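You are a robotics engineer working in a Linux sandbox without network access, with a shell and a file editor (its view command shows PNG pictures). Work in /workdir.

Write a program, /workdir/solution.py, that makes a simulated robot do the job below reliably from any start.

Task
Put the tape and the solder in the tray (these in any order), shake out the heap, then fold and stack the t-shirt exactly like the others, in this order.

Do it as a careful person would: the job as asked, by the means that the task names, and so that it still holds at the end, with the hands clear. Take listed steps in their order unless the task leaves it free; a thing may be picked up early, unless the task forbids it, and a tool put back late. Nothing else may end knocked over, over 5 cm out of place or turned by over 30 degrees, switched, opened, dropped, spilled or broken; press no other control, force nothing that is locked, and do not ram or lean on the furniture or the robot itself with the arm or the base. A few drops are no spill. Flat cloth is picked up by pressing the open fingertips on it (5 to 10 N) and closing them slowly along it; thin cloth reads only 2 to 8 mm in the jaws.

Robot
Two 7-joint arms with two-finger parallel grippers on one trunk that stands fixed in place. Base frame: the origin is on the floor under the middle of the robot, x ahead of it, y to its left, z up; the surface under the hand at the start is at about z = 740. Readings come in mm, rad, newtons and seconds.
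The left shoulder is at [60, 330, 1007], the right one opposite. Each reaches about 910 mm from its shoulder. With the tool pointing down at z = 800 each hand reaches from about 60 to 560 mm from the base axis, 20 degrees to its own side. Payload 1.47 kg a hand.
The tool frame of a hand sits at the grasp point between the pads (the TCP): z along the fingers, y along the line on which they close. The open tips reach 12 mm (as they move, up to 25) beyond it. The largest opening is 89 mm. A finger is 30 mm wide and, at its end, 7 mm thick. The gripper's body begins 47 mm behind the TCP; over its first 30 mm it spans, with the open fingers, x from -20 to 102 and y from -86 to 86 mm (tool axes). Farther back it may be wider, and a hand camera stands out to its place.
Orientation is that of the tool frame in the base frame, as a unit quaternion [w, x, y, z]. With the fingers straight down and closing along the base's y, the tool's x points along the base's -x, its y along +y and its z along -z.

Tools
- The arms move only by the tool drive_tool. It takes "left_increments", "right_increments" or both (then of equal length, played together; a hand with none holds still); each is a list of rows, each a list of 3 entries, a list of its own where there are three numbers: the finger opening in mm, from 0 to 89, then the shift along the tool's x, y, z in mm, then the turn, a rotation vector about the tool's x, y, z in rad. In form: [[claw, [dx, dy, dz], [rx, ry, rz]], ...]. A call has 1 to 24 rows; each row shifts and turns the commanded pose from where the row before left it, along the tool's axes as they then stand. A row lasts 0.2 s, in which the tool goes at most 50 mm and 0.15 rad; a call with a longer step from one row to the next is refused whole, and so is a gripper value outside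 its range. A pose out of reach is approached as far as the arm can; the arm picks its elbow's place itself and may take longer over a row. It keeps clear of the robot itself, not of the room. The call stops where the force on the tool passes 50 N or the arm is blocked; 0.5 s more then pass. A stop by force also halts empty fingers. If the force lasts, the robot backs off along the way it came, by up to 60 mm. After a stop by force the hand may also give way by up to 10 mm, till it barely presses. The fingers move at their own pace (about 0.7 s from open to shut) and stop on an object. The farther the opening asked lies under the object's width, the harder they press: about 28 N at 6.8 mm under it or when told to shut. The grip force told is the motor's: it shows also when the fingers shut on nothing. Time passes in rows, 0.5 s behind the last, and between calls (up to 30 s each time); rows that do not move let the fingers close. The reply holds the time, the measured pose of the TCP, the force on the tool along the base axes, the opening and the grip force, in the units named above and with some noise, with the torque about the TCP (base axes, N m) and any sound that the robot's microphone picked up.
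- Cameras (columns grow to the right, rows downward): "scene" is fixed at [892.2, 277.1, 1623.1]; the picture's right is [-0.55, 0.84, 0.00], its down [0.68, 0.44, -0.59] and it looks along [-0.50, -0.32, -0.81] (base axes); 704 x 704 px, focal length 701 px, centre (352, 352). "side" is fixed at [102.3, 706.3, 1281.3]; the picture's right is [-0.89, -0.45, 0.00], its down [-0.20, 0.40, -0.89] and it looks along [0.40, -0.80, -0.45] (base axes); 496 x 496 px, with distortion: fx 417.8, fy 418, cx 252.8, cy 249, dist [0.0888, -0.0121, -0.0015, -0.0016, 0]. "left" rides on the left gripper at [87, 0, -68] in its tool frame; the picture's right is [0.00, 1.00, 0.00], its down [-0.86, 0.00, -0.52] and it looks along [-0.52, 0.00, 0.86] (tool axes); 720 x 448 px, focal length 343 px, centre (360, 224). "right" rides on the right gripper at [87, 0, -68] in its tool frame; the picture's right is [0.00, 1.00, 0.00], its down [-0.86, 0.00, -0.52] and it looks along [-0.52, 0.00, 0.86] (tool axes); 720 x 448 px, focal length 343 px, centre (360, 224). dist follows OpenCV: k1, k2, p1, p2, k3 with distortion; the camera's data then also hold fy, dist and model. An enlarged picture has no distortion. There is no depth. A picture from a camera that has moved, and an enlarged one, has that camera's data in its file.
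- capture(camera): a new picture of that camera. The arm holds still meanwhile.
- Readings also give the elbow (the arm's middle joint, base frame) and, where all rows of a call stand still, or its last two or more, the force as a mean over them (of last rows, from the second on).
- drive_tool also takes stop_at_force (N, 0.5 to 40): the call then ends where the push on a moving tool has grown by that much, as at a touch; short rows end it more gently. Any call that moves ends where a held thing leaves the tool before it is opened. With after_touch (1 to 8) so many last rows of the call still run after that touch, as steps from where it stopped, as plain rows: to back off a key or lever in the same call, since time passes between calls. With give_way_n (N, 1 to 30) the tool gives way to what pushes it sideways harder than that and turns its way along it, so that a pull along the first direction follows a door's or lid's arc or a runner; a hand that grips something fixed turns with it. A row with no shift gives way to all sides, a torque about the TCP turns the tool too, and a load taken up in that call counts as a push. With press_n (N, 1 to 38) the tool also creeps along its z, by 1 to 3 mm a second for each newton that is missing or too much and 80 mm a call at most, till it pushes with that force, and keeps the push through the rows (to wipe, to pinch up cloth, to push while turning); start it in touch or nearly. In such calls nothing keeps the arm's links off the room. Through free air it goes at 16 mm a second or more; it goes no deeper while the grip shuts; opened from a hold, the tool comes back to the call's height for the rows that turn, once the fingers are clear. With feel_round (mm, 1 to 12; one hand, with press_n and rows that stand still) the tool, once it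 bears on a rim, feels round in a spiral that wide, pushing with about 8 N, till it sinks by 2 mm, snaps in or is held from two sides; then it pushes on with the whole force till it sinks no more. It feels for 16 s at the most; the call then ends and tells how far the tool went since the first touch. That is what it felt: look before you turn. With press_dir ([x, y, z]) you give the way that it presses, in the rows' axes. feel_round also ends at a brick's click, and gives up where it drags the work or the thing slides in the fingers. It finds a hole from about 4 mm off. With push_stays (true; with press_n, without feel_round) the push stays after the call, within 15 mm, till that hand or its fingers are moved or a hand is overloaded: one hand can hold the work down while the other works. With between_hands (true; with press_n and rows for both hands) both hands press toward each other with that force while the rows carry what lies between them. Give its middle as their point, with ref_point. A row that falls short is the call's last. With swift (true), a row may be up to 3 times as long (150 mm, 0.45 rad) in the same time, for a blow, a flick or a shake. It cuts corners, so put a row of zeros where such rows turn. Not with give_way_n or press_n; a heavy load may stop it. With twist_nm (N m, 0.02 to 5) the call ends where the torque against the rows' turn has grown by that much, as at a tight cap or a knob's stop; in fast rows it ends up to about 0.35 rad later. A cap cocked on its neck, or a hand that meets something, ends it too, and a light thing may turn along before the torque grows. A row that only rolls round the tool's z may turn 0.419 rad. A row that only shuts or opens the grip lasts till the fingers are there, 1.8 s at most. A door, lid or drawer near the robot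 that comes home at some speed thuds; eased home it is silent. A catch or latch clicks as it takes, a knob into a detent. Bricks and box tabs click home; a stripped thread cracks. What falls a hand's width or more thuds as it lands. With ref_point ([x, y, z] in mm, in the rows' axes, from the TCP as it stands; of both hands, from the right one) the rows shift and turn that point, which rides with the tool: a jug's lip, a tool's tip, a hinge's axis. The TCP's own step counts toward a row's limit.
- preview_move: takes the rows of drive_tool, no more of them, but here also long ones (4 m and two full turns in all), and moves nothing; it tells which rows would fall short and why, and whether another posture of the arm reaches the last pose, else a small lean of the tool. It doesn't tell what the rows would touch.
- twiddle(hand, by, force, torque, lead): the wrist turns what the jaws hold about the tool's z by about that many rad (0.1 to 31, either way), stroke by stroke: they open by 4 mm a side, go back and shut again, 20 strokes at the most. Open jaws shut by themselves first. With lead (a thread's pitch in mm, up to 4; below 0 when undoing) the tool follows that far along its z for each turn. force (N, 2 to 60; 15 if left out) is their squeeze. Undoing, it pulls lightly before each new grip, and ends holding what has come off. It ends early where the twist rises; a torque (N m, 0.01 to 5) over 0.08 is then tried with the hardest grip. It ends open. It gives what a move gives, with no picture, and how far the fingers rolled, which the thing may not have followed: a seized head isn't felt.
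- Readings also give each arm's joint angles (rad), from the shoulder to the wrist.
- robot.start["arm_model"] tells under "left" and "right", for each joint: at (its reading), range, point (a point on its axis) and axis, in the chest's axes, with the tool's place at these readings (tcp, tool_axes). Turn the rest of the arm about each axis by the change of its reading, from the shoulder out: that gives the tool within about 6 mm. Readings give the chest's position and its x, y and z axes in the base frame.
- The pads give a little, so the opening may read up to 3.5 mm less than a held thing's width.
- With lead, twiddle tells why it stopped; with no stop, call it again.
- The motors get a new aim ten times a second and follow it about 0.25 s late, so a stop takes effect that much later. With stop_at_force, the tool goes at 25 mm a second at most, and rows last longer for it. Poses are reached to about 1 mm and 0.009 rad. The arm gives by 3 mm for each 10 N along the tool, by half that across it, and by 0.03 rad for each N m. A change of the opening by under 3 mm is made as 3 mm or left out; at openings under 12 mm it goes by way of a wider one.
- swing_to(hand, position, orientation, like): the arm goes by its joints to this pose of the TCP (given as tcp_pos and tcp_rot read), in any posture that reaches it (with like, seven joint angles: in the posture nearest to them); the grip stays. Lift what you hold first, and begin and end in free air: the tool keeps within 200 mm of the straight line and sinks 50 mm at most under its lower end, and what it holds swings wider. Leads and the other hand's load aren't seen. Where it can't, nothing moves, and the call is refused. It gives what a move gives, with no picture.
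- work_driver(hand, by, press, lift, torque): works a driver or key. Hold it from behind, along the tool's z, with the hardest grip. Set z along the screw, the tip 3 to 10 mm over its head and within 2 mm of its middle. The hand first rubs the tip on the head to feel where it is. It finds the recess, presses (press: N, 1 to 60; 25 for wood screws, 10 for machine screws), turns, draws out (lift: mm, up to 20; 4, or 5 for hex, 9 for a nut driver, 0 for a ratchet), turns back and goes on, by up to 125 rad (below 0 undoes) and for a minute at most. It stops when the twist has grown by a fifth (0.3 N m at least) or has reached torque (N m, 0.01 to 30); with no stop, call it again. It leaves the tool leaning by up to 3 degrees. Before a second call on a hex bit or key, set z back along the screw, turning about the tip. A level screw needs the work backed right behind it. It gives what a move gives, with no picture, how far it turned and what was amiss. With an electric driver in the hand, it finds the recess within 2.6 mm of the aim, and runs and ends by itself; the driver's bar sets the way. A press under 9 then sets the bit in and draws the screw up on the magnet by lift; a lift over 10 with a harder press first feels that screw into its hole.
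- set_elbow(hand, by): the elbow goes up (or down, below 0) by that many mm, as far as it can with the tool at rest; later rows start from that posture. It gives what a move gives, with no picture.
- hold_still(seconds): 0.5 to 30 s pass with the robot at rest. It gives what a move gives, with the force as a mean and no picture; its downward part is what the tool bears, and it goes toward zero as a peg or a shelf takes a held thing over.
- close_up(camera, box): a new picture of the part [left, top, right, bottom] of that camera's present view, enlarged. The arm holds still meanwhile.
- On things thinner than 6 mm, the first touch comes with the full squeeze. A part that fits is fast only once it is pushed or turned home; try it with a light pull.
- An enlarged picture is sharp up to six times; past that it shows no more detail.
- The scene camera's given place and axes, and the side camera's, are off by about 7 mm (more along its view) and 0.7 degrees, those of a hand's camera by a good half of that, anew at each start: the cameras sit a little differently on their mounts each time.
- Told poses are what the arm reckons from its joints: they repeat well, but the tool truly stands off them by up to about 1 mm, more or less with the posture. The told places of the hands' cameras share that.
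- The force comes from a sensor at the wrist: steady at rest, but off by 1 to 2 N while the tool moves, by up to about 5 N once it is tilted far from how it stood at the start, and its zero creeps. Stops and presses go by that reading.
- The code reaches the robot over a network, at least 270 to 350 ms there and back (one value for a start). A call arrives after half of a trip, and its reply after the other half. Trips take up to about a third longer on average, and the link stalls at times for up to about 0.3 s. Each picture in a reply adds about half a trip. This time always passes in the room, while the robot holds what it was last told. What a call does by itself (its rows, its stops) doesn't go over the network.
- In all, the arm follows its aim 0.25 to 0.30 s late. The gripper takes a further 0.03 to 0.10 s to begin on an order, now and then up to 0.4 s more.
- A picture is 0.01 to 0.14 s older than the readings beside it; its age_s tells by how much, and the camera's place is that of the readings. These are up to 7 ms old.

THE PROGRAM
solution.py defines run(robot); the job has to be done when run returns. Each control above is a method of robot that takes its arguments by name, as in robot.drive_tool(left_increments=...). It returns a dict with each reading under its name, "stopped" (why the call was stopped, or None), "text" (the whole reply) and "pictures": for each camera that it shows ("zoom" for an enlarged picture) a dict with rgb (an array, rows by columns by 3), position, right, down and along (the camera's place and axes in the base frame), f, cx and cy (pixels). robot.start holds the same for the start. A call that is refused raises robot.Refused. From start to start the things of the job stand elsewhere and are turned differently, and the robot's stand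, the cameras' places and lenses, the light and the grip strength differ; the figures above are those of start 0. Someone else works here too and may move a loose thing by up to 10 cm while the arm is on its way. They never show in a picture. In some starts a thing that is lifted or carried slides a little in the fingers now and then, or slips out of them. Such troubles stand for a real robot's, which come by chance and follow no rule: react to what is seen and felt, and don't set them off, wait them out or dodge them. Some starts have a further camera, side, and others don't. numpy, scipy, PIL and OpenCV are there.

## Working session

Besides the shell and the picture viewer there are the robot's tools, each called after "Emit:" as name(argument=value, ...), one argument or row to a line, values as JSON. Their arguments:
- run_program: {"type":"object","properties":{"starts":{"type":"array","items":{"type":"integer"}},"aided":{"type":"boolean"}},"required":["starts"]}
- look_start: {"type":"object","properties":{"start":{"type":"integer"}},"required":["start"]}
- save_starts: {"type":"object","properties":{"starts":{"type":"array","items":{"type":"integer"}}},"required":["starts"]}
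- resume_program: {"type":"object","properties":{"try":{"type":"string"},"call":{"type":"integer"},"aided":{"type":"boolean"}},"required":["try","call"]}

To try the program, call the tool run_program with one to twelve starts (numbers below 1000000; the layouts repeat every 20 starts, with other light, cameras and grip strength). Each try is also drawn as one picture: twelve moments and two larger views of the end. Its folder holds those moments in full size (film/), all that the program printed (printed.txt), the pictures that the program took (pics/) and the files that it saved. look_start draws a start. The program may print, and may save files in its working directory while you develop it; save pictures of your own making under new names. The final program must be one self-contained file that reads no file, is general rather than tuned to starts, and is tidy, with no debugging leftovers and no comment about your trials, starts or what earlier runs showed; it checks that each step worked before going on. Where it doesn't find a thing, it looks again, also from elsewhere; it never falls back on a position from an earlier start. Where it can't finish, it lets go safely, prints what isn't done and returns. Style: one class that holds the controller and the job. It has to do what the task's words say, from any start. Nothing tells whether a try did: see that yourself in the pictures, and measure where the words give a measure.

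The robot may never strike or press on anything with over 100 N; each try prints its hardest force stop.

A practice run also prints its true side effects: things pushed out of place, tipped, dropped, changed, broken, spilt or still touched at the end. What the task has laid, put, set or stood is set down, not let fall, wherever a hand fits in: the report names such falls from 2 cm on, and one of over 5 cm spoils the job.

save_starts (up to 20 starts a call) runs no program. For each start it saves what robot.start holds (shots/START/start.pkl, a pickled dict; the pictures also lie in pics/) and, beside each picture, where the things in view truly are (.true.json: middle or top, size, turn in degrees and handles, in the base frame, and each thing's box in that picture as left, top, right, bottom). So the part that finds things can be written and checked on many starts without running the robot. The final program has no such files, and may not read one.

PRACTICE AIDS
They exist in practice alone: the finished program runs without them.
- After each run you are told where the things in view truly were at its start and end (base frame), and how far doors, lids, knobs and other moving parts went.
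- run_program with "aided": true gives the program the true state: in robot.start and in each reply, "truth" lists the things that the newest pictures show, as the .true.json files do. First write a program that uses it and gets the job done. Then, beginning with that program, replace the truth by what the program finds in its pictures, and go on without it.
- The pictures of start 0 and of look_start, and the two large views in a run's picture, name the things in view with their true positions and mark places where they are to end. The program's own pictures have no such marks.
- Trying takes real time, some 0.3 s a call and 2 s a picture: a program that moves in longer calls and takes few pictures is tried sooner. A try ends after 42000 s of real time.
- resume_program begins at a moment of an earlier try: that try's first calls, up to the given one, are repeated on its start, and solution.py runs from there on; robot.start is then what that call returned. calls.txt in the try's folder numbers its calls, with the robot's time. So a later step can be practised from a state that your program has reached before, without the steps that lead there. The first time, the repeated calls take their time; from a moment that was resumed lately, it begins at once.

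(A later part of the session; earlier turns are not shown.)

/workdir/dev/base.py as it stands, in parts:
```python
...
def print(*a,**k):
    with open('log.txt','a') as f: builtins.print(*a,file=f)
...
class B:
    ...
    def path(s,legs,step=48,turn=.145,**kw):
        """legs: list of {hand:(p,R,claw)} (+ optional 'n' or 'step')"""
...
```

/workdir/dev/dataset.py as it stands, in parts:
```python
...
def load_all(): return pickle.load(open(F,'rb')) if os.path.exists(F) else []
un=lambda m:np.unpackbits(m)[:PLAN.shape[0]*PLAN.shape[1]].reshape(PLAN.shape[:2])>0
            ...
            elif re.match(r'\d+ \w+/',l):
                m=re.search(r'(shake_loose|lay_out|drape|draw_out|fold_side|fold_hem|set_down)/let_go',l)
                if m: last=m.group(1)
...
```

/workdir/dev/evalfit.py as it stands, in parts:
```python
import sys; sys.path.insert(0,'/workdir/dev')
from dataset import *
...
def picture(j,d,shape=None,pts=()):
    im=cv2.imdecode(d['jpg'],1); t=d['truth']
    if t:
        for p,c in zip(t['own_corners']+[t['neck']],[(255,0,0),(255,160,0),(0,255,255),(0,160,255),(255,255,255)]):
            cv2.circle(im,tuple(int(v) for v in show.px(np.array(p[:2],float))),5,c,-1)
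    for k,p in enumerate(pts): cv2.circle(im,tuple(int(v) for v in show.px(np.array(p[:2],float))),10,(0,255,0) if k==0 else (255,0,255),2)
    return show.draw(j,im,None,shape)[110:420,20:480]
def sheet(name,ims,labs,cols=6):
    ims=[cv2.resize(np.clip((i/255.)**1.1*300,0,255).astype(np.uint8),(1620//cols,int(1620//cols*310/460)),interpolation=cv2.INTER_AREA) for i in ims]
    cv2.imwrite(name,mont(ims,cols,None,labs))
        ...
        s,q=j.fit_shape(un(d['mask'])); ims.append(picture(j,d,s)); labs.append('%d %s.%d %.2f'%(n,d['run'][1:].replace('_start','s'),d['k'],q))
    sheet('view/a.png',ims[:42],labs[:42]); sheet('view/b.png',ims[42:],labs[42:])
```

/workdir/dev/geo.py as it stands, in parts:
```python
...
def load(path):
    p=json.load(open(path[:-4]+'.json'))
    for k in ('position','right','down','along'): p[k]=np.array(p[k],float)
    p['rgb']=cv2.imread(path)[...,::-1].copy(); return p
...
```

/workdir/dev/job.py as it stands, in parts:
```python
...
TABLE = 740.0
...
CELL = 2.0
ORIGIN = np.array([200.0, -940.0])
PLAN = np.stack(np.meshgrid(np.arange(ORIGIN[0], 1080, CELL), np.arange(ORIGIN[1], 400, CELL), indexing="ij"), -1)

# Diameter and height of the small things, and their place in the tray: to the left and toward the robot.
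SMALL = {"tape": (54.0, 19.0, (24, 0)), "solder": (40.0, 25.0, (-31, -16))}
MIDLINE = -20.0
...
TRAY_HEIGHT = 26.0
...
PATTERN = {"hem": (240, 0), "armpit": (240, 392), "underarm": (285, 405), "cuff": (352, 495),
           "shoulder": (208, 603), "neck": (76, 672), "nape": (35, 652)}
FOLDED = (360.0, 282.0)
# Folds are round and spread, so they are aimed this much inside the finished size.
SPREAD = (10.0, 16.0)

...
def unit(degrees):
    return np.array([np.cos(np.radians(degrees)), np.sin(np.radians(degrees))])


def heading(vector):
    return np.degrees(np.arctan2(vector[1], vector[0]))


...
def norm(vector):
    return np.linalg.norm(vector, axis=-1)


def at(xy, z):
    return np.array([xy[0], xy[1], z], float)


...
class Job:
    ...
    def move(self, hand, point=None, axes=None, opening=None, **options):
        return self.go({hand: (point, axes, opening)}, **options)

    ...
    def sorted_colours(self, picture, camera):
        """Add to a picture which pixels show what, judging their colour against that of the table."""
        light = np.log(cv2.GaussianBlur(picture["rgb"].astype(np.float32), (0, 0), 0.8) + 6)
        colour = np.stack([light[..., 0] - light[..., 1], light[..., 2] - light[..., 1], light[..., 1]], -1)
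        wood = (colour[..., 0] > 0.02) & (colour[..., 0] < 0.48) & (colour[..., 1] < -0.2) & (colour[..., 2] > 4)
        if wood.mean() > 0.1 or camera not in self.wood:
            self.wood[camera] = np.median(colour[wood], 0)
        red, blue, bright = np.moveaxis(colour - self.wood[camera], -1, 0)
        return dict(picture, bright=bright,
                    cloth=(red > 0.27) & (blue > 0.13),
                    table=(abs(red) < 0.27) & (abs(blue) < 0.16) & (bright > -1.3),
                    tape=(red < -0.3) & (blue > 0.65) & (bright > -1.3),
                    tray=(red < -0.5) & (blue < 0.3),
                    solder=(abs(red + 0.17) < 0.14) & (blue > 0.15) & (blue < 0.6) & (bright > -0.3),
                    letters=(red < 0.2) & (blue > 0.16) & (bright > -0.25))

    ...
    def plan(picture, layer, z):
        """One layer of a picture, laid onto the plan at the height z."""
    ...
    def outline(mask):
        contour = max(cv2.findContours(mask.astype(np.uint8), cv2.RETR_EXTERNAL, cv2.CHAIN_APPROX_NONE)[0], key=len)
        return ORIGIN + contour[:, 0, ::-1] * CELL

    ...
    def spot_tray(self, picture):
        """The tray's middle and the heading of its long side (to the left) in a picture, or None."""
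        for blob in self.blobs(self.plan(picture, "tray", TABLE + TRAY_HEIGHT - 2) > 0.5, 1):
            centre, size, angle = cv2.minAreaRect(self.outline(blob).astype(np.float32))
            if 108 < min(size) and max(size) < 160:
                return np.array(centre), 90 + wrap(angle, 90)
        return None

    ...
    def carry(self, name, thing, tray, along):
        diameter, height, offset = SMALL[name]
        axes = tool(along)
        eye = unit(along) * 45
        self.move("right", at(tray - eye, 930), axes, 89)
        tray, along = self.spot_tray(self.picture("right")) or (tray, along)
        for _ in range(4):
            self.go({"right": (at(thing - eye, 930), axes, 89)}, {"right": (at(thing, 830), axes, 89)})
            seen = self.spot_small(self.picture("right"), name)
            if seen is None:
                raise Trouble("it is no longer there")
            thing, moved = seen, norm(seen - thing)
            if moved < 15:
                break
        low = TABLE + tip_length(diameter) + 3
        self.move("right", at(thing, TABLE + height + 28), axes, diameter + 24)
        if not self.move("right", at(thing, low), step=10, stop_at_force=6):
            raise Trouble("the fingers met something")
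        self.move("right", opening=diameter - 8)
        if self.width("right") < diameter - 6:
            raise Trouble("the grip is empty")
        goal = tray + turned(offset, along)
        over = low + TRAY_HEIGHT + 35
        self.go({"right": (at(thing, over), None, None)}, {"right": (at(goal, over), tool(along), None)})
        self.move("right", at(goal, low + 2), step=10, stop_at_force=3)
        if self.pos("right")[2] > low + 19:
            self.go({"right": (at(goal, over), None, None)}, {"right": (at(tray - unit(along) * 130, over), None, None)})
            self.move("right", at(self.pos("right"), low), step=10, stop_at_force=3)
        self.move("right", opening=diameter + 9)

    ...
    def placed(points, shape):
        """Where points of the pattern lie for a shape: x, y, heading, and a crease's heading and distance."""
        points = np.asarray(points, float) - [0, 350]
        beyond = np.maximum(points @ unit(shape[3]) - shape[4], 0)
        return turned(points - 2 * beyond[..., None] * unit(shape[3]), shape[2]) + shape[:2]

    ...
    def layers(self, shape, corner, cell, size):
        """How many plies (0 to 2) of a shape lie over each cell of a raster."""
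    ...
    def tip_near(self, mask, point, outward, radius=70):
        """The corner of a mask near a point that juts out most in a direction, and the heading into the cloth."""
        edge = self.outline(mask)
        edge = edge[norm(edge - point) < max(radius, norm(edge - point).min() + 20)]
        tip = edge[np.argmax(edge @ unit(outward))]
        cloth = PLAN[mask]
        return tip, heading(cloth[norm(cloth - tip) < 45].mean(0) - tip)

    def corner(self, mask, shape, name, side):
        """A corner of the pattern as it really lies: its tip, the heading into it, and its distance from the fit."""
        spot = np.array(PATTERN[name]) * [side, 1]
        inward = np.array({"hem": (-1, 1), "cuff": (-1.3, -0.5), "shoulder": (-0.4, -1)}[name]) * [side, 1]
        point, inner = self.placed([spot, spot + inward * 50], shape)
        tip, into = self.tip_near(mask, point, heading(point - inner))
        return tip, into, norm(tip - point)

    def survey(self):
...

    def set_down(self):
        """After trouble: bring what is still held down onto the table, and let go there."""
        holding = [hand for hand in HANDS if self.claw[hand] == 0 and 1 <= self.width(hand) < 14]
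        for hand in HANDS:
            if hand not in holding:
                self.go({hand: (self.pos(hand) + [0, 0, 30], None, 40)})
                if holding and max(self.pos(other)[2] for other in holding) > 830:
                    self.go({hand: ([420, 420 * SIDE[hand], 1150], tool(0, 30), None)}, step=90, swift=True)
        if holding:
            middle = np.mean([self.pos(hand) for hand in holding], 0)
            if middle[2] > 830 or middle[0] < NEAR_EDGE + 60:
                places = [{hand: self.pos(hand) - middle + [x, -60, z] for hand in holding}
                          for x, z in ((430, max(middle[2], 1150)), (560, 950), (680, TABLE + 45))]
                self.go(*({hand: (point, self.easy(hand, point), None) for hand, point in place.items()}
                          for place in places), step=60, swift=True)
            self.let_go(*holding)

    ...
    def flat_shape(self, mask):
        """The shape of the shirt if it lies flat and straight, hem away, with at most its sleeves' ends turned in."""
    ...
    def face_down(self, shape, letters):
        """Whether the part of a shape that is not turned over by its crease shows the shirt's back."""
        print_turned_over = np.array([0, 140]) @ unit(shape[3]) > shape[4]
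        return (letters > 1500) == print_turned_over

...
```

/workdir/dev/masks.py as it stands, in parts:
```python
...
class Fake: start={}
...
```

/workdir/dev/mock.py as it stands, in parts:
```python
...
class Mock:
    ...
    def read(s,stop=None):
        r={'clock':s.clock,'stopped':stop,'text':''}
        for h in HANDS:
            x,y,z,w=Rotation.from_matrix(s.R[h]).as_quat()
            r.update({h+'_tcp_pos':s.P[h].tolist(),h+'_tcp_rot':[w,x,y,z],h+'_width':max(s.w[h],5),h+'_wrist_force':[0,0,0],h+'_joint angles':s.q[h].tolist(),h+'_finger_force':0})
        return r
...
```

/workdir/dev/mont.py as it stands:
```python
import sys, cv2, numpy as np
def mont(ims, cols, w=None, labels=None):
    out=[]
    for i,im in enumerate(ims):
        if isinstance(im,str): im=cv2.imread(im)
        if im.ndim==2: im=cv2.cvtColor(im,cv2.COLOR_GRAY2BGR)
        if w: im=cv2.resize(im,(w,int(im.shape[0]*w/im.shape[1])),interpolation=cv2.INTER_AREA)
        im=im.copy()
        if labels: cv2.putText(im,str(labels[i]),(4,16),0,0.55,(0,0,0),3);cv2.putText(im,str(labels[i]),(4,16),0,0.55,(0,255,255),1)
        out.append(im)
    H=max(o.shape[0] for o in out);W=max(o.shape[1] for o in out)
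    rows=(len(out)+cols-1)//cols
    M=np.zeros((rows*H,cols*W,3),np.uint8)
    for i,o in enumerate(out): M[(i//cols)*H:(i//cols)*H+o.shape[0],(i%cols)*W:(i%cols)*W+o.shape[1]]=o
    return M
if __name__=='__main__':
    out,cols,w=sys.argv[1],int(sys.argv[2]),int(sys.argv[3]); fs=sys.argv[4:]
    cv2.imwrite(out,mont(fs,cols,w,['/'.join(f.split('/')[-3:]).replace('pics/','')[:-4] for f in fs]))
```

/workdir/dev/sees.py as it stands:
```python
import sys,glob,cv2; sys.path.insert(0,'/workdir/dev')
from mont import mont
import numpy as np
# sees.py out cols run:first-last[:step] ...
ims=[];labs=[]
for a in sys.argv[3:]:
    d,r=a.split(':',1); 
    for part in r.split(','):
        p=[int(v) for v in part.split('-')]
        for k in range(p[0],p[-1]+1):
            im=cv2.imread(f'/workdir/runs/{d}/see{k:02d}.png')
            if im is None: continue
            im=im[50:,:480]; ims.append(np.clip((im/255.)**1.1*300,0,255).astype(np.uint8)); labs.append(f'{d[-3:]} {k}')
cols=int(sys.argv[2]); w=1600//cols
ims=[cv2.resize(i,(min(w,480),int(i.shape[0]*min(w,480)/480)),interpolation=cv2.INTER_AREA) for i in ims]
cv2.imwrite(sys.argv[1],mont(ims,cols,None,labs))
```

```bash
cd /workdir; for s in 10 15; do echo == $s; grep -n "own_corners\|flat\|edge\|pinch {\|pile \[\|overhang\|stack\|fold_hem" runs/032_start$s/log.txt | tail -32 | head -26 | cut -c1-240; done; python3 -c "
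import json;print([t for t in json.load(open('/workdir/shots/10/pics/000_scene.true.json'))['things'] if 'shirt' in t['name']])"; python3 dev/sees.py view/s.png 4 032_start10:5-8 032_start15:7-10
```

```text
== 10
105:     {'top_z': 774.0, 'own_corners': [[785, 287, 757], [517, -70, 746], [779, -503, 749], [397, 19, 741]], 'lies_open': 0.62, 'neck': [497, -332, 742]}
109:   pinch {'left': ([409, 34], 34, [35, 0]), 'right': ([776, -501], 34, [32, 10])} (44,)
119:     {'top_z': 782.0, 'own_corners': [[899, 231, 742], [891, -251, 742], [399, -360, 746], [375, 298, 741]], 'lies_open': 0.74, 'neck': [399, -48, 742]}
122:   pinch {'left': ([886, 205], -2, [-4, 35]), 'right': ([871, -237], -2, [-3, 30])} (44,)
133:     {'top_z': 766.0, 'own_corners': [[897, 213, 742], [910, -246, 742], [341, -281, 756], [316, 218, 741]], 'lies_open': 0.9, 'neck': [268, -27, 701]}
136:   flat [552.6, -20.7, 91.1, 0.0, 900.0]
137:   pinch {'right': ([345, 248], 91, [89, 35])} (40,)
139:   pinch {'left': ([862, 197], 1, [1, 30])} (40,)
149:     {'top_z': 782.0, 'own_corners': [[879, 78, 760], [909, -235, 742], [341, -281, 756], [328, 14, 760]], 'lies_open': 0.67, 'neck': [278, -40, 697]}
152:   edge 1 [115, 126, 130]
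153:   pinch {'left': ([354, -306], -89, [-90, 35])} (40,)
155:   pinch {'right': ([878, -223], 1, [2, 35])} (40,)
165:     {'top_z': 783.0, 'own_corners': [[880, 82, 760], [878, -98, 765], [338, -35, 766], [326, 17, 761]], 'lies_open': 0.47, 'neck': [279, -39, 696]}
168:   edge -1 [126, 136, 139]
169:   pinch {'left': ([868, 80], 1, [3, 45]), 'right': ([886, -118], 1, [-1, 45])} (44,)
171:138 fold_hem/turn_over 20 r1956(+74) c308.4  l[332,52,798] w4.4 F[1,0,2] q[0.5,0.0,0.4,2.6,-0.3,0.4,1.1] | r[349,-110,797] w3.1 F[0,0,1] q[0.1,-0.1,0.6,2.7,-0.2,0.3,0.8] 
172:139 fold_hem/let_go 4 r1982(+26) c310.2  l[324,52,900] w40.3 F[0,0,0] q[0.5,-0.3,0.4,2.6,-0.0,0.7,0.9] | r[341,-110,901] w40.0 F[1,1,1] q[0.2,-0.4,0.5,2.7,0.2,0.7,0.6] 
176:     {'top_z': 812.0, 'own_corners': [[335, 57, 801], [303, -56, 776], [320, -40, 757], [313, 14, 755]], 'lies_open': 0.23, 'neck': [276, -42, 689]}
181:   pile [506, -710] 0.8 [358, 284] [([510, -705, 769], None)]
188:   pile [481, -366] 0.4 [358, 282] [([484, -362, 769], None)]
194:   pinch {'left': ([522, 83], 275, [-83, 0]), 'right': ([542, -131], 275, [-83, 0])} (60,)
196:157 do_shirt/stack 24 r2152(+104) c344.6  l[663,-260,1147] w6.8 F[0,0,-1] q[0.8,0.7,-0.0,1.1,0.1,0.1,-0.8] | r[665,-472,1157] w8.1 F[0,0,0] q[0.1,0.4,-0.5,1.2,0.2,1.4,1.2] 
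197:158 do_shirt/stack 23 r2249(+98) c350.1  l[329,-260,827] w6.8 F[2,0,3] q[1.2,0.8,-0.1,1.4,0.1,1.0,-0.4] | r[330,-476,825] w8.1 F[1,0,1] q[0.0,-0.3,-0.6,2.8,-0.3,0.7,1.2] 
198:159 stack/let_go 4 r2280(+30) c351.9  l[328,-260,930] w40.0 F[0,0,0] q[1.2,0.7,-0.1,1.2,0.0,1.3,-0.4] | r[330,-476,928] w40.0 F[0,0,0] q[-0.0,-0.6,-0.5,2.6,-0.3,1.1,1.3] 
200:161 do_shirt/overhang 4 r2288(+2) c356.6  r[436,-367,1209] w88.9 F[0,0,1] q[0.5,-0.8,-0.4,2.1,-0.4,1.2,0.2] 
202:     {'top_z': 826.0, 'own_corners': [[600, -280, 782], [563, -464, 791], [538, -405, 789], [552, -310, 799]], 'lies_open': 0.26, 'neck': [624, -357, 784]}
== 15
119:   pinch {'left': ([787, 252], -43, [-41, 10]), 'right': ([365, -204], -43, [-43, 0])} (44,)
124:   pinch {'left': ([317, -9], 90, [87, 0]), 'right': ([777, -11], 90, [79, 40])} (50,)
134:     {'top_z': 781.0, 'own_corners': [[784, 226, 742], [771, -244, 754], [417, -326, 754], [401, 313, 746]], 'lies_open': 0.7, 'neck': [459, -31, 746]}
137:   pinch {'left': ([765, 199], -1, [-1, 5]), 'right': ([758, -226], -1, [-2, 0])} (44,)
148:     {'top_z': 767.0, 'own_corners': [[914, 223, 742], [912, -256, 755], [342, -249, 745], [336, 213, 748]], 'lies_open': 0.92, 'neck': [267, -27, 714]}
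151:   flat [564.4, -22.7, 90.6, 0.0, 900.0]
152:   pinch {'right': ([358, 240], 91, [92, 35])} (40,)
154:   pinch {'left': ([858, 203], 1, [1, 30])} (40,)
164:     {'top_z': 777.0, 'own_corners': [[900, 22, 762], [912, -245, 754], [342, -249, 745], [350, 13, 760]], 'lies_open': 0.69, 'neck': [279, -37, 709]}
167:   edge 1 [111, 125, 128]
168:   pinch {'left': ([376, -290], -89, [-88, 35])} (40,)
170:   pinch {'right': ([878, -226], 1, [2, 35])} (40,)
181:     {'top_z': 782.0, 'own_corners': [[897, 16, 762], [884, -104, 757], [356, -58, 760], [350, 13, 760]], 'lies_open': 0.47, 'neck': [276, -36, 711]}
184:   edge -1 [118, 129, 140]
185:   pinch {'left': ([886, 84], 1, [-2, 55]), 'right': ([894, -106], 1, [5, 50])} (44,)
187:145 fold_hem/turn_over 20 r2471(+79) c339.9  l[350,58,796] w6.4 F[0,0,1] q[0.6,0.0,0.2,2.6,-0.3,0.4,1.1] | r[358,-92,798] w3.5 F[1,0,1] q[0.8,-0.0,-0.1,2.7,-0.3,0.4,1.0] 
188:146 fold_hem/let_go 4 r2496(+26) c341.5  l[340,58,899] w40.3 F[0,0,0] q[0.6,-0.3,0.2,2.6,-0.1,0.7,0.9] | r[350,-93,900] w40.0 F[0,0,0] q[0.9,-0.3,-0.1,2.6,-0.2,0.7,0.9] 
192:     {'top_z': 803.0, 'own_corners': [[372, 17, 802], [287, -103, 761], [339, -59, 758], [333, 7, 757]], 'lies_open': 0.23, 'neck': [276, -37, 701]}
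197:   pile [509, -706] -5.1 [357, 282] [([513, -705, 769], None)]
204:   pile [481, -364] -0.9 [356, 280] [([485, -362, 769], None)]
211:   pinch {'left': ([540, 87], 275, [-87, 0]), 'right': ([558, -141], 275, [-84, 0])} (60,)
213:165 do_shirt/stack 24 r2665(+95) c376.0  l[664,-254,1152] w7.5 F[0,-2,0] q[0.8,0.7,-0.1,1.1,0.2,0.1,-1.0] | r[668,-480,1155] w8.1 F[0,1,0] q[-0.1,0.4,-0.1,1.1,0.0,1.4,1.3] 
214:166 do_shirt/stack 23 r2757(+92) c381.4  l[334,-249,825] w7.5 F[2,0,2] q[1.3,0.7,-0.2,1.4,0.1,1.0,-0.6] | r[328,-476,825] w8.1 F[1,0,0] q[-0.3,-0.3,-0.3,2.8,-0.1,0.7,1.2] 
215:167 stack/let_go 4 r2783(+26) c383.2  l[333,-248,927] w40.0 F[0,0,0] q[1.2,0.6,-0.2,1.3,0.1,1.2,-0.5] | r[329,-477,929] w40.0 F[0,0,0] q[-0.2,-0.5,-0.2,2.6,-0.1,1.1,1.2] 
217:169 do_shirt/overhang 4 r2786(+1) c387.8  r[436,-364,1210] w88.4 F[0,0,0] q[0.3,-0.7,-0.2,2.2,-0.2,1.1,0.1] 
219:     {'top_z': 825.0, 'own_corners': [[567, -329, 784], [539, -466, 786], [573, -446, 789], [563, -300, 798]], 'lies_open': 0.3, 'neck': [642, -357, 781]}
[{'name': 'red t-shirt', 'centre': [646.0, -219.0, 779.0], 'corners': [[529.0, -147.0, 745.0], [565.0, -341.0, 743.0], [780.0, -262.0, 742.0], [714.0, -137.0, 802.0]], 'top_z': 859.0, 'own_corners': [[518.0, -214.0, 742.0], [658.0, -184.0, 741.0], [543.0, -326.0, 742.0], [561.0, -151.0, 741.0]], 'lies_open': 0.13, 'neck': [781.0, -251.0, 744.0], 'box': [75, 310, 248, 436]}]
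```

View /workdir/view/s.png

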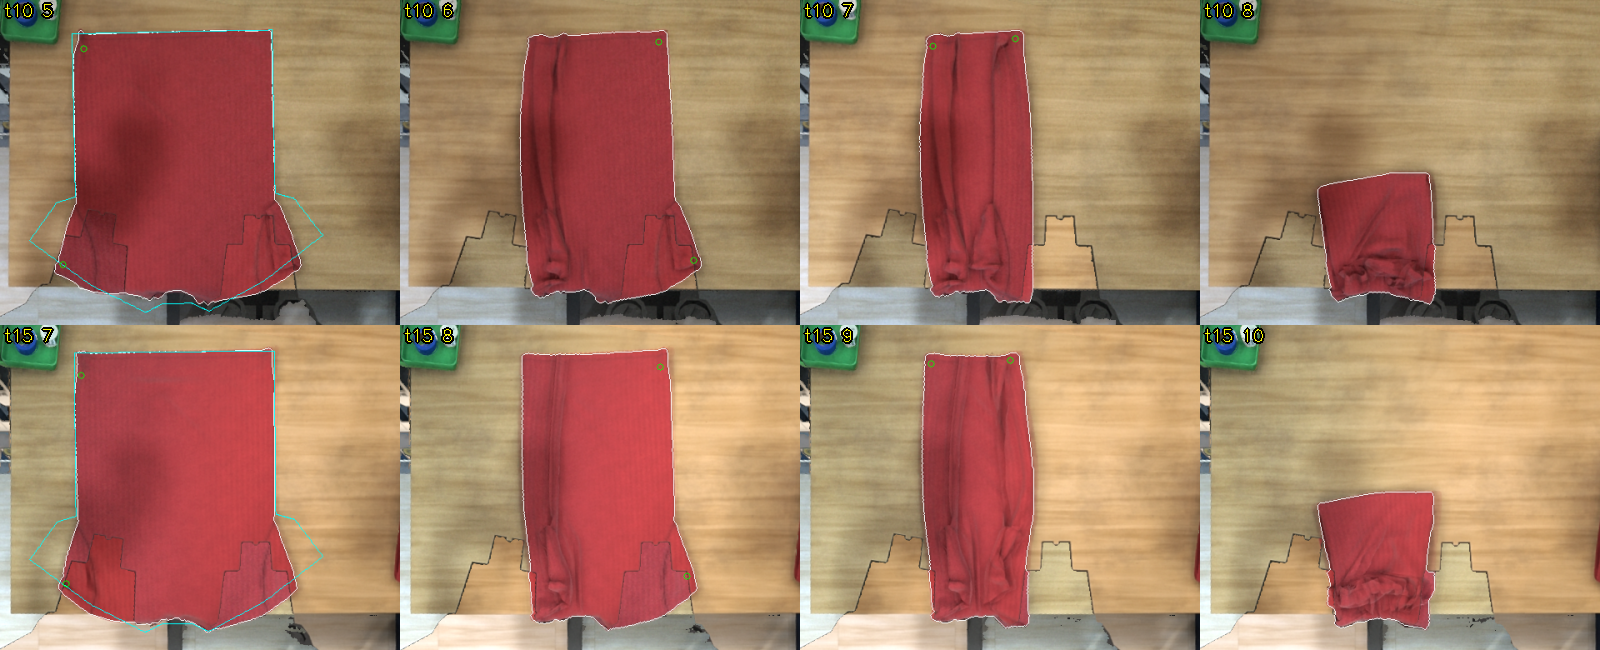

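```bash
cd /workdir; ls runs/032_start15/film runs/032_start15/pics | grep -v json | tr '\n' ' '; cat dev/mont.py | head -30; python3 - <<'E'
import cv2,numpy as np,glob
ims=[]
for r in ('10','15'):
    f=sorted(glob.glob(f'/workdir/runs/032_start{r}/pics/*_scene.png'))[-1]; im=cv2.imread(f); ims.append(cv2.resize(im[150:450,0:300],None,fx=2.6,fy=2.6,interpolation=cv2.INTER_CUBIC))
cv2.imwrite('/workdir/view/s.png',np.hstack(ims))
E
```

```text
runs/032_start15/film: 00_0s.png 01_25s.png 02_45s.png 03_71s.png 04_96s.png 05_136s.png 06_162s.png 07_209s.png 08_267s.png 09_335s.png 10_400s.png 11_448s.png  runs/032_start15/pics: 000_left.png 000_right.png 000_scene.png 000_side.png 005_right.png 006_right.png 009_right.png 011_right.png 023_right.png 024_right.png 027_right.png 028_right.png 030_right.png 033_right.png 045_right.png 046_right.png 048_right.png 049_left.png 052_left.png 053_left.png 055_left.png 063_left.png 065_left.png 073_left.png 075_left.png 079_left.png 080_right.png 088_left.png 100_left.png 101_right.png 109_left.png 122_left.png 123_right.png 138_left.png 139_right.png 149_left.png 150_right.png 162_left.png 163_right.png 175_left.png 176_right.png 183_left.png 184_right.png 186_right.png 193_right.png 197_left.png 198_right.png 206_right.png 208_right.png 214_right.png 219_right.png 220_left.png 222_left.png 224_left.png 231_left.png 233_left.png 239_left.png 242_left.png 243_scene.png import sys, cv2, numpy as np
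def mont(ims, cols, w=None, labels=None):
    out=[]
    for i,im in enumerate(ims):
        if isinstance(im,str): im=cv2.imread(im)
        if im.ndim==2: im=cv2.cvtColor(im,cv2.COLOR_GRAY2BGR)
        if w: im=cv2.resize(im,(w,int(im.shape[0]*w/im.shape[1])),interpolation=cv2.INTER_AREA)
        im=im.copy()
        if labels: cv2.putText(im,str(labels[i]),(4,16),0,0.55,(0,0,0),3);cv2.putText(im,str(labels[i]),(4,16),0,0.55,(0,255,255),1)
        out.append(im)
    H=max(o.shape[0] for o in out);W=max(o.shape[1] for o in out)
    rows=(len(out)+cols-1)//cols
    M=np.zeros((rows*H,cols*W,3),np.uint8)
    for i,o in enumerate(out): M[(i//cols)*H:(i//cols)*H+o.shape[0],(i%cols)*W:(i%cols)*W+o.shape[1]]=o
    return M
if __name__=='__main__':
    out,cols,w=sys.argv[1],int(sys.argv[2]),int(sys.argv[3]); fs=sys.argv[4:]
    cv2.imwrite(out,mont(fs,cols,w,['/'.join(f.split('/')[-3:]).replace('pics/','')[:-4] for f in fs]))
```

View /workdir/runs/032_start15/film.png

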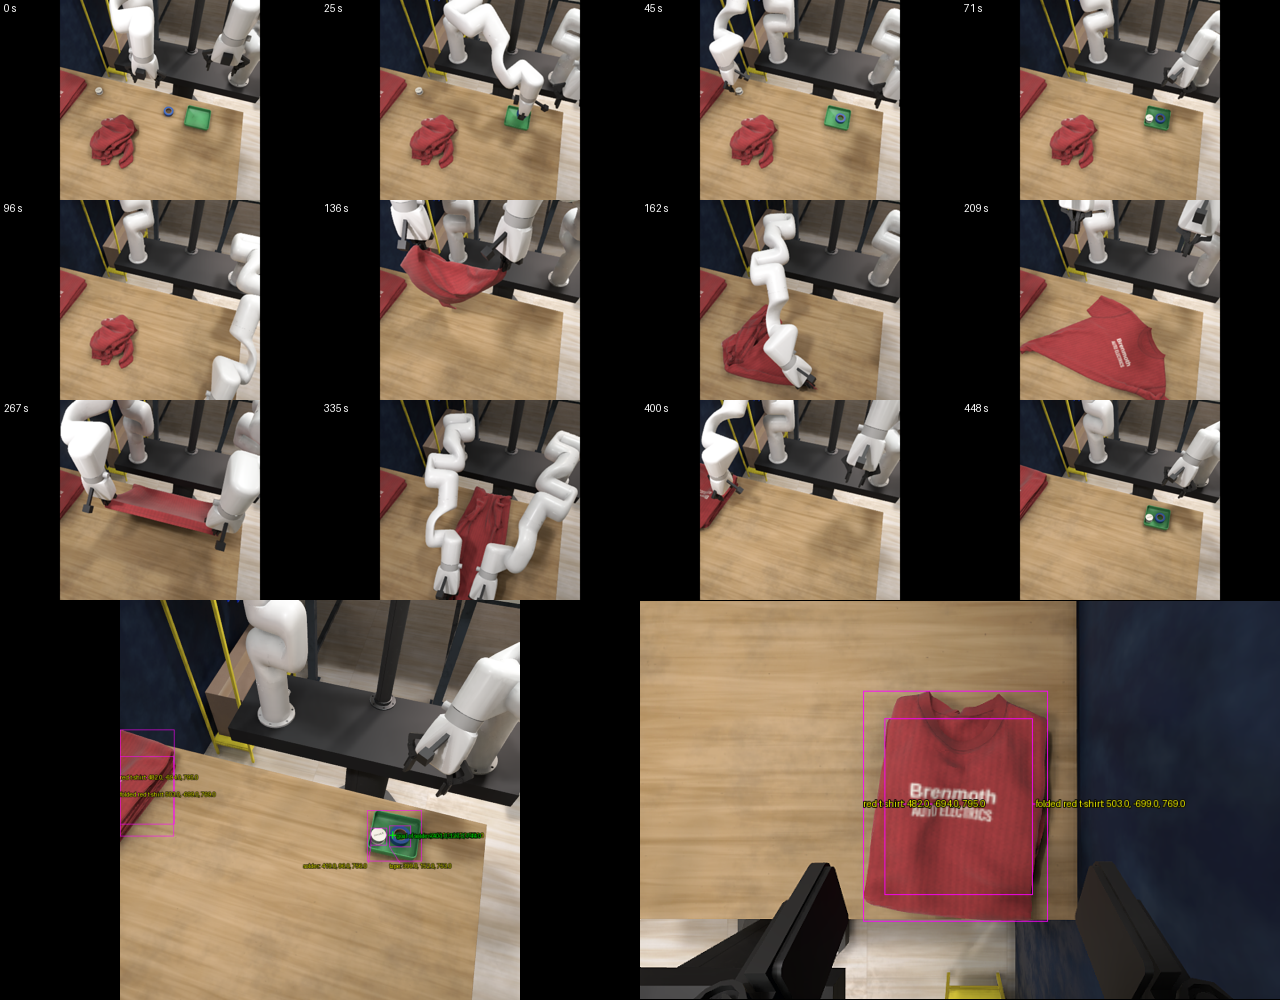

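```bash
cd /workdir; python3 - <<'E'
import json,glob
n=0
for f in sorted(glob.glob('shots/*/pics/*.true.json')):
    for t in json.load(open(f))['things']:
        if 'folded' in t['name'] or 'pile' in t['name']:
            n+=1
            if n<14: print(f,t)
print(n)
E
ls runs/032_start15; tail -5 runs/032_start15/calls.txt | cut -c1-300
```

```text
0
calls.txt
film
film.png
log.txt
pics
printed.txt
see01.png
see02.png
see03.png
see04.png
see05.png
see06.png
see07.png
see08.png
see09.png
see10.png
see11.png
solution.py
state.pkl
200 444.4 s drive_tool
201 444.6 s capture
202 446.9 s drive_tool
203 447.2 s capture
204 447.6 s capture
```

```bash
cd /workdir; python3 - <<'E'
import json,glob,collections
c=collections.Counter()
for f in sorted(glob.glob('shots/*/pics/*.true.json')+glob.glob('runs/03*/pics/*.json')):
    d=json.load(open(f))
    for t in d.get('things',[]): c[t['name']]+=1
print(c)
print(json.load(open('runs/032_start15/pics/206_right.json')))
E
grep -rl "folded red" runs --include=*.txt | head; grep -rh "folded red" runs --include=*.txt | head -5 | cut -c1-1200
```

```text
Counter({'tray': 160, 'tape': 80, 'solder': 80, 'red t-shirt': 80})
{'position': [472.9, -364.2, 1313.5], 'right': [0.0045, -1.0, 0.0027], 'down': [-0.9999, -0.0045, -0.0177], 'along': [0.0177, -0.0027, -0.9999], 'f': 342.8, 'cx': 360.0, 'cy': 224.0, 'age_s': 0.04}
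runs/005_start7/printed.txt
runs/010_start0/printed.txt
[{'name': 'tape', 'centre': [380.0, -46.0, 749.0], 'size': [54.0, 54.0, 19.0], 'yaw': -57.0, 'tilt': 0, 'foot_top_z': [740.0, 759.0]}, {'name': 'tray', 'top': [406.0, 91.0, 744.0], 'size': [120.0, 110.0], 'yaw': -99.0}, {'name': 'solder', 'centre': [405.0, -417.0, 752.0], 'size': [40.0, 40.0, 25.0], 'yaw': 90.0, 'tilt': 0, 'foot_top_z': [740.0, 765.0]}, {'name': 'red t-shirt', 'centre': [651.0, -219.0, 793.0], 'corners': [[555.0, -117.0, 762.0], [566.0, -337.0, 743.0], [689.0, -333.0, 755.0], [729.0, -131.0, 858.0]], 'top_z': 900.0, 'own_corners': [[556.0, -192.0, 742.0], [605.0, -211.0, 741.0], [553.0, -301.0, 753.0], [573.0, -267.0, 744.0]], 'lies_open': 0.12, 'neck': [675.0, -218.0, 833.0]}, {'name': 'folded red t-shirt', 'centre': [551.0, -691.0, 769.0], 'size': [286.0, 372.0, 20.0], 'yaw': -83.0, 'tilt': 0, 'foot_top_z': [760.0, 779.0]}, {'name': 'folded red t-shirt', 'centre': [565.0, -678.0, 749.0], 'size': [286.0, 372.0, 20.0], 'yaw': -86.0, 'tilt': 0, 'foot_top_z': [736.0, 762.0]}, {'name': 'tray', 'centre': [406.0, 91.0, 753.0], 'size': [130.0, 120.0, 26.0], 'yaw': -99.0, 'tilt': 0, 'foot_top_z': [740.0, 766.0]}]
[{'name': 'tape', 'centre': [380.0, -46.0, 749.0], 'size': [54.0, 54.0, 19.0], 'yaw': -57.0, 'tilt': 0, 'foot_top_z': [740.0, 759.0]}, {'name': 'tray', 'top': [406.0, 91.0, 744.0], 'size': [120.0, 110.0], 'yaw': -99.0}, {'name': 'solder', 'centre': [405.0, -417.0, 752.0], 'size': [40.0, 40.0, 25.0], 'yaw': 90.0, 'tilt': 0, 'foot_top_z': [740.0, 765.0]}, {'name': 'red t-shirt', 'centre': [651.0, -219.0, 793.0], 'corners': [[555.0, -117.0, 762.0], [566.0, -337.0, 743.0], [689.0, -333.0, 755.0], [729.0, -131.0, 858.0]], 'top_z': 900.0, 'own_corners': [[556.0, -192.0, 742.0], [605.0, -211.0, 741.0], [553.0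, -301.0, 753.0], [573.0, -267.0, 744.0]], 'lies_open': 0.12, 'neck': [675.0, -218.0, 833.0]}, {'name': 'folded red t-shirt', 'centre': [551.0, -692.0, 769.0], 'size': [286.0, 372.0, 20.0], 'yaw': -83.0, 'tilt': 0, 'foot_top_z': [760.0, 779.0]}, {'name': 'folded red t-shirt', 'centre': [565.0, -679.0, 749.0], 'size': [286.0, 372.0, 20.0], 'yaw': -85.0, 'tilt': 0, 'foot_top_z': [736.0, 762.0]}, {'name': 'tray', 'centre': [406.0, 91.0, 753.0], 'size': [130.0, 120.0, 26.0], 'yaw': -99.0, 'tilt': 0, 'foot_top_z': [740.0, 766.0]}]
{'name': 'folded red t-shirt', 'centre': [522.0, -691.0, 769.0], 'size': [286.0, 372.0, 20.0], 'yaw': -83.0, 'tilt': 0, 'foot_top_z': [760.0, 779.0]}
{'name': 'folded red t-shirt', 'centre': [536.0, -678.0, 749.0], 'size': [286.0, 372.0, 20.0], 'yaw': -86.0, 'tilt': 0, 'foot_top_z': [736.0, 762.0]}
{'name': 'folded red t-shirt', 'centre': [520.0, -672.0, 769.0], 'size': [286.0, 372.0, 20.0], 'yaw': -85.0, 'tilt': 0, 'foot_top_z': [760.0, 779.0]}
```

```bash
cd /workdir; grep -h -B3 "holds no cloth" runs/03*/log.txt | cut -c1-260; echo; grep -H "left the tool" runs/*/log.txt | cut -c1-150 | head -20
```

```text
64 shake_out/shake_loose 4 r91(+3) c108.3  l[419,400,1149] w60.0 F[0,0,0] q[0.3,-0.8,-0.4,2.3,-0.3,1.1,0.1] 
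   pinch {'right': ([786, -248], -1, [1, 10])} (60,)
65 pinch/pinch 13 r108(+17) c113.0  r[790,-248,768] w0.0 F[0,0,0] q[0.2,1.1,-0.1,1.0,0.1,0.9,0.1] 
## shaking out: the right hand holds no cloth
--
   mask 4 area 282860 letters 0.0
   pinch {'left': ([878, 206], 1, [1, 35]), 'right': ([886, -244], 1, [1, 35])} (44,)
92 pinch/pinch 13 r743(+53) c193.0  l[878,204,780] w0.0 F[0,0,10] q[0.2,1.2,-0.1,0.9,-0.1,0.4,0.3] | r[882,-246,770] w3.9 F[0,0,3] q[0.2,1.2,-0.2,0.9,0.1,0.4,0.1] 
## shaking out: the left hand holds no cloth
--
   ready False hem [879, -15] [13, 10, 124, 67]
   pinch {'left': ([866, 197], 1, [1, 30]), 'right': ([876, -239], 1, [1, 30])} (44,)
125 pinch/pinch 13 r1377(+16) c289.8  l[864,197,772] w2.5 F[1,-1,1] q[0.3,1.2,-0.2,0.9,0.1,0.5,0.2] | r[874,-242,772] w0.8 F[0,0,0] q[0.2,1.3,-0.3,0.8,0.3,0.5,-0.0] 
## shaking out: the right hand holds no cloth

runs/007_start0/log.txt:rows 0/10 real 11 (+3) clock 14.2 stopped in row 7 (right hand): the held thing left the tool; the commanded  r [406, 73, 786]
runs/011_start0/log.txt:13 stow/carry 4 r18(+2) c22.6 stopped in row 4 (right hand): the held thing left the tool; the commanded pose  r[407,65,800] w
runs/011_start0/log.txt:## tape: stopped in row 4 (right hand): the held thing left the tool; the commanded pose is now the measured one
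runs/013_start7/log.txt:30 stow/carry 13 r59(+4) c55.9 stopped in row 13 (right hand): the held thing left the tool; the commanded pose r[418,100,800]
runs/013_start7/log.txt:## solder: stopped in row 13 (right hand): the held thing left the tool; the commanded pose is now the measured one
runs/030_start0/log.txt:13 stow/carry 4 r17(+1) c24.2 stopped in row 4 (right hand): the held thing left the tool; the commanded pose  r[405,65,799] w
runs/030_start0/log.txt:## tape: stopped in row 4 (right hand): the held thing left the tool; the commanded pose is now the measured one
runs/031_start0/log.txt:47 stow/carry 13 r71(+2) c79.0 stopped in row 8 (right hand): the held thing left the tool; the commanded pose  r[418,-145,802
runs/031_start0/log.txt:## solder: stopped in row 8 (right hand): the held thing left the tool; the commanded pose is now the measured one
runs/031_start5/log.txt:30 stow/carry 13 r43(+2) c53.3 stopped in row 6 (right hand): the held thing left the tool; the commanded pose  r[403,-229,801
runs/031_start5/log.txt:## solder: stopped in row 6 (right hand): the held thing left the tool; the commanded pose is now the measured one
```

```bash
cd /workdir; python3 - <<'E'
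import re
s=open('dev/job.py').read()
def rep(a,b,n=1):
    global s
    assert s.count(a)==n,(a,s.count(a))
    s=s.replace(a,b)
# --- stow
rep('''# Diameter and height of the small things, and their place in the tray: to the left and toward the robot.
SMALL = {"tape": (54.0, 19.0, (24, 0)), "solder": (40.0, 25.0, (-31, -16))}''','''# Diameter and height of the small things, and their place in the tray: along it to the left, and across it.
SMALL = {"tape": (54.0, 19.0, (23, 0)), "solder": (40.0, 25.0, (-29, -14))}''')
rep('''return dict(picture, bright=bright,
''','''return dict(picture, seen=np.ones_like(wood),
''')
rep('(blue < 0.6) & (bright > -0.3),','(blue < 0.6) & (bright > -0.9),')
rep('''            if 108 < min(size) and max(size) < 160:
''','''            whole = self.plan(picture, "seen", TABLE + TRAY_HEIGHT - 2)[ndimage.binary_dilation(blob)].all()
            if whole and 108 < min(size) and max(size) < 160:
''')
rep('''        eye = unit(along) * 45
        self.move("right", at(tray - eye, 930), axes, 89)
''','''        self.move("right", at(tray + unit(along) * 10, 940), axes, 89)
''')
rep('at(thing - eye, 930)','at(thing - unit(along) * 45, 930)')
rep('over = low + TRAY_HEIGHT + 35','over = low + TRAY_HEIGHT + 21')
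rep('''FOLDED = (360.0, 282.0)''','''FOLDED = (370.0, 284.0)''')
rep('SPREAD = (10.0, 16.0)','SPREAD = (20.0, 18.0)')
# --- tips
rep('''        tip = edge[np.argmax(edge @ unit(outward))]
        cloth = PLAN[mask]
        return tip, heading(cloth[norm(cloth - tip) < 45].mean(0) - tip)

    def corner(self, mask, shape, name, side):
        """A corner of the pattern as it really lies: its tip, the heading into it, and its distance from the fit."""
        spot = np.array(PATTERN[name]) * [side, 1]
        inward = np.array({"hem": (-1, 1), "cuff": (-1.3, -0.5), "shoulder": (-0.4, -1)}[name]) * [side, 1]
        point, inner = self.placed([spot, spot + inward * 50], shape)
        tip, into = self.tip_near(mask, point, heading(point - inner))
        return tip, into, norm(tip - point)
''','''        return edge[np.argmax(edge @ unit(outward))]

    def tips(self, mask):
        """All the corners that jut out of a mask."""
        edge = self.outline(mask)
        disc = cv2.getStructuringElement(cv2.MORPH_ELLIPSE, (45, 45))
        fill = cv2.filter2D(mask.astype(np.float32), -1, disc / disc.sum(), borderType=cv2.BORDER_CONSTANT)
        fill = fill[tuple(((edge - ORIGIN) / CELL).astype(int).T)]
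        return edge[(fill == ndimage.minimum_filter1d(fill, 51, mode="wrap")) & (fill < max(0.42, fill.min() + 0.05))]

    @staticmethod
    def inside(mask, tip, inset):
        """The point that lies some way into the cloth from a corner, and the heading of that way."""
        cloth = PLAN[mask]
        into = heading(cloth[norm(cloth - tip) < 45].mean(0) - tip)
        return tip + unit(into) * inset, into

    def sleeve_ends(self, mask, shape):
        """The tips of those sleeves of a shape that lie out in the open, with no other cloth over or under them."""
        flat = self.layers(np.array([0, 0, 0, 0, 900]), np.full(2, -420), 14, (60, 60))
        pattern = np.argwhere(flat) * 14 + [-420, -70]
        lying, tips, ends = self.placed(pattern, shape), self.tips(mask), []
        for side in (1, -1):
            cuff = np.array(PATTERN["cuff"]) * [side, 1]
            off = norm(tips - self.placed(cuff, shape))
            tip = tips[np.argmin(off)]
            if off.min() < 95 and np.all(norm(pattern[norm(lying - tip) < 22] - cuff) < 190):
                ends.append(tip)
        return ends
''')
rep('''"""The corner of a mask near a point that juts out most in a direction, and the heading into the cloth."""''','''"""The corner of a mask near a point that juts out most in a direction."""''')
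open('dev/job.py','w').write(s)
E
cat > dev/policy.py <<'E'
import sys; sys.path.insert(0,'/workdir/dev')
from evalfit import *
if __name__=='__main__':
    j=Job(Fake()); D=load_all()
    if sys.argv[1]=='a': D=[d for d in D if (d['last']=='shake_loose' or d['run']<'02') and un(d['mask']).sum()*4>90000]
    else: D=[d for d in D if d['last'] in('lay_out','drape','draw_out','set_down') and d['run']>='02']
    ims=[];labs=[]
    for n,d in enumerate(D):
        s,q=d['fit']; m=un(d['mask']); f=j.flat_shape(m)
        if f is not None: s,q=f,1
        e=j.sleeve_ends(m,s); C=np.array(d['truth']['own_corners'])[:,:2] if d['truth'] else np.zeros((4,2))
        L=un(d['white']).sum()*4; fd=j.face_down(s,L)
        print(n,d['last'],d['run'][1:].replace('_start','s'),d['k'],m.sum()*4//1000,'%.2f'%q,'L',L,'D' if fd else 'U',[(int(np.argmin(norm(C-p))),int(norm(C[2:]-p).min())) for p in e],int(norm(e[0]-e[1])) if len(e)==2 else '')
        im=picture(j,d,s,e)
        ims.append(im); labs.append('%d %.2f'%(n,q))
    sheet('view/a.png',ims[:42],labs[:42]); sheet('view/b.png',ims[42:],labs[42:])
E
python3 dev/policy.py a
```

```text
0 shake_loose 30s2 3 122 0.65 L 484 D [] 
1 shake_loose 30s2 5 180 0.90 L 5440 U [(2, 36), (3, 26)] 412
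2 shake_loose 30s2 7 144 0.73 L 1356 D [] 
3 shake_loose 30s2 9 224 0.95 L 5672 U [(2, 17), (3, 31)] 687
4 shake_loose 30s2 13 224 0.92 L 7332 U [(2, 89), (3, 24)] 689
5 shake_loose 30s2 24 199 0.89 L 0 D [(3, 12), (2, 37)] 715
6 shake_loose 30s2 34 161 0.83 L 0 D [] 
7 shake_loose 30s2 36 181 0.88 L 0 D [(3, 22), (2, 14)] 417
8 shake_loose 30s2 38 178 0.87 L 0 D [(3, 20), (2, 18)] 420
9 shake_loose 30s2 40 183 0.90 L 0 D [(3, 22), (2, 16)] 387
10 shake_loose 30s2 42 167 0.83 L 0 D [(3, 20), (2, 18)] 406
11 shake_loose 30s2 44 158 0.78 L 0 U [(2, 17)] 
12 shake_loose 30s2 46 180 0.88 L 0 D [(3, 19), (2, 18)] 409
13 shake_loose 30s2 48 189 0.91 L 0 D [(3, 20), (2, 17)] 423
14 shake_loose 30s2 50 190 0.93 L 0 D [(3, 21), (2, 15)] 401
15 shake_loose 30s2 52 184 0.91 L 0 U [(2, 17)] 
16 shake_loose 30s5 3 226 0.97 L 0 D [(3, 36), (2, 47)] 672
17 shake_loose 30s5 15 219 0.96 L 0 D [(3, 24), (2, 25)] 664
18 shake_loose 30s5 26 194 0.94 L 0 U [(2, 19)] 
19 shake_loose 30s5 28 189 0.93 L 0 U [(2, 24)] 
20 shake_loose 30s5 30 187 0.92 L 0 D [(2, 24)] 
21 shake_loose 30s5 32 182 0.90 L 0 D [(3, 24), (2, 22)] 410
22 shake_loose 30s5 34 187 0.91 L 0 D [(3, 25), (2, 16)] 458
23 shake_loose 30s5 36 173 0.87 L 0 U [] 
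24 shake_loose 30s5 38 186 0.90 L 0 D [(3, 23)] 
25 shake_loose 30s5 40 179 0.87 L 0 D [(3, 23), (2, 23)] 429
26 shake_loose 30s5 42 179 0.87 L 0 D [(2, 22)] 
27 shake_loose 30s5 44 182 0.90 L 0 D [(3, 19), (2, 22)] 442
28 shake_loose 31s5 3 212 0.94 L 0 D [(3, 44), (2, 51)] 646
29 shake_loose 31s8 4 151 0.77 L 756 D [(2, 11)] 
30 shake_loose 31s8 6 215 0.95 L 0 D [(3, 51), (2, 25)] 711
31 shake_loose 31s9 3 217 0.94 L 0 D [(3, 23), (2, 15)] 699
32 shake_loose 32s10 3 215 0.95 L 0 D [(3, 27), (2, 20)] 689
33 shake_loose 32s12 3 198 0.90 L 0 U [(2, 53), (3, 58)] 621
34 shake_loose 32s15 3 104 0.56 L 24 D [] 
35 shake_loose 32s15 5 207 0.94 L 6508 U [(2, 20), (3, 48)] 655
36 shake_loose 32s2 3 220 0.89 L 0 D [(3, 25)] 
37 shake_loose 32s2 5 181 0.86 L 1484 U [] 
38 shake_loose 32s2 7 202 0.90 L 4748 U [(1, 289)] 
39 shake_loose 32s2 9 178 0.90 L 3628 U [(1, 324)] 
40 shake_loose 32s2 11 162 0.84 L 3456 U [] 
41 shake_loose 32s2 13 173 0.89 L 3772 U [] 
42 shake_loose 32s2 15 195 0.91 L 3708 U [] 
43 shake_loose 32s4 3 109 0.58 L 12 D [] 
44 shake_loose 32s4 5 193 0.91 L 3268 U [(1, 209)] 
45 shake_loose 32s4 7 188 0.90 L 3796 D [(2, 26)] 
46 shake_loose 32s4 9 223 0.94 L 5584 U [(2, 13), (3, 57)] 666
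47 shake_loose 32s4 11 145 0.78 L 0 D [] 
48 shake_loose 32s4 13 202 0.92 L 0 U [(2, 28)] 
49 shake_loose 32s4 16 204 0.92 L 7456 U [(2, 18), (3, 26)] 653
50 shake_loose 32s6 3 216 0.92 L 4740 U [(2, 19)] 
51 shake_loose 32s6 5 209 0.92 L 4088 U [(2, 24)] 
52 shake_loose 32s6 8 202 0.92 L 0 U [(2, 19)] 
53 shake_loose 32s6 11 187 0.90 L 0 D [(1, 234)] 
54 shake_loose 32s6 13 195 0.93 L 0 D [(1, 258), (1, 258)] 0
55 shake_loose 32s6 15 182 0.93 L 0 D [] 
56 shake_loose 32s7 3 195 0.88 L 0 U [(2, 46), (3, 66)] 632
57 shake_loose 32s7 12 201 0.94 L 5176 U [(2, 21), (3, 37)] 629
58 shake_loose 32s7 14 217 0.93 L 5612 U [(3, 21)] 
59 shake_loose 13s0 3 133 0.71 L 0 U [] 
60 shake_loose 13s0 5 236 0.95 L 0 D [(3, 63), (2, 37)] 695
61 shake_loose 13s0 7 226 0.95 L 0 D [(3, 42), (2, 28)] 709
62  13s0 8 241 0.89 L 4984 U [(3, 35)] 
63 shake_loose 13s4 3 122 0.65 L 496 U [] 
64 shake_loose 13s4 5 195 0.92 L 5996 U [(3, 41)] 
65  13s4 6 261 0.93 L 320 D [(3, 53), (2, 119)] 528
66 shake_loose 13s4 8 222 0.94 L 5788 U [(2, 8), (3, 71)] 643
67 shake_loose 13s6 3 210 0.92 L 0 D [(3, 24), (2, 32)] 701
68  13s6 4 222 0.89 L 3908 D [] 
69  13s6 5 251 0.86 L 3556 U [(3, 22)] 
70  13s6 6 260 0.88 L 3900 U [(3, 26)] 
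71 shake_loose 13s7 3 154 0.79 L 0 D [(2, 52)] 
72  13s7 4 255 0.94 L 0 D [(2, 37)] 
73  13s7 5 288 0.95 L 0 D [(3, 51)] 
```

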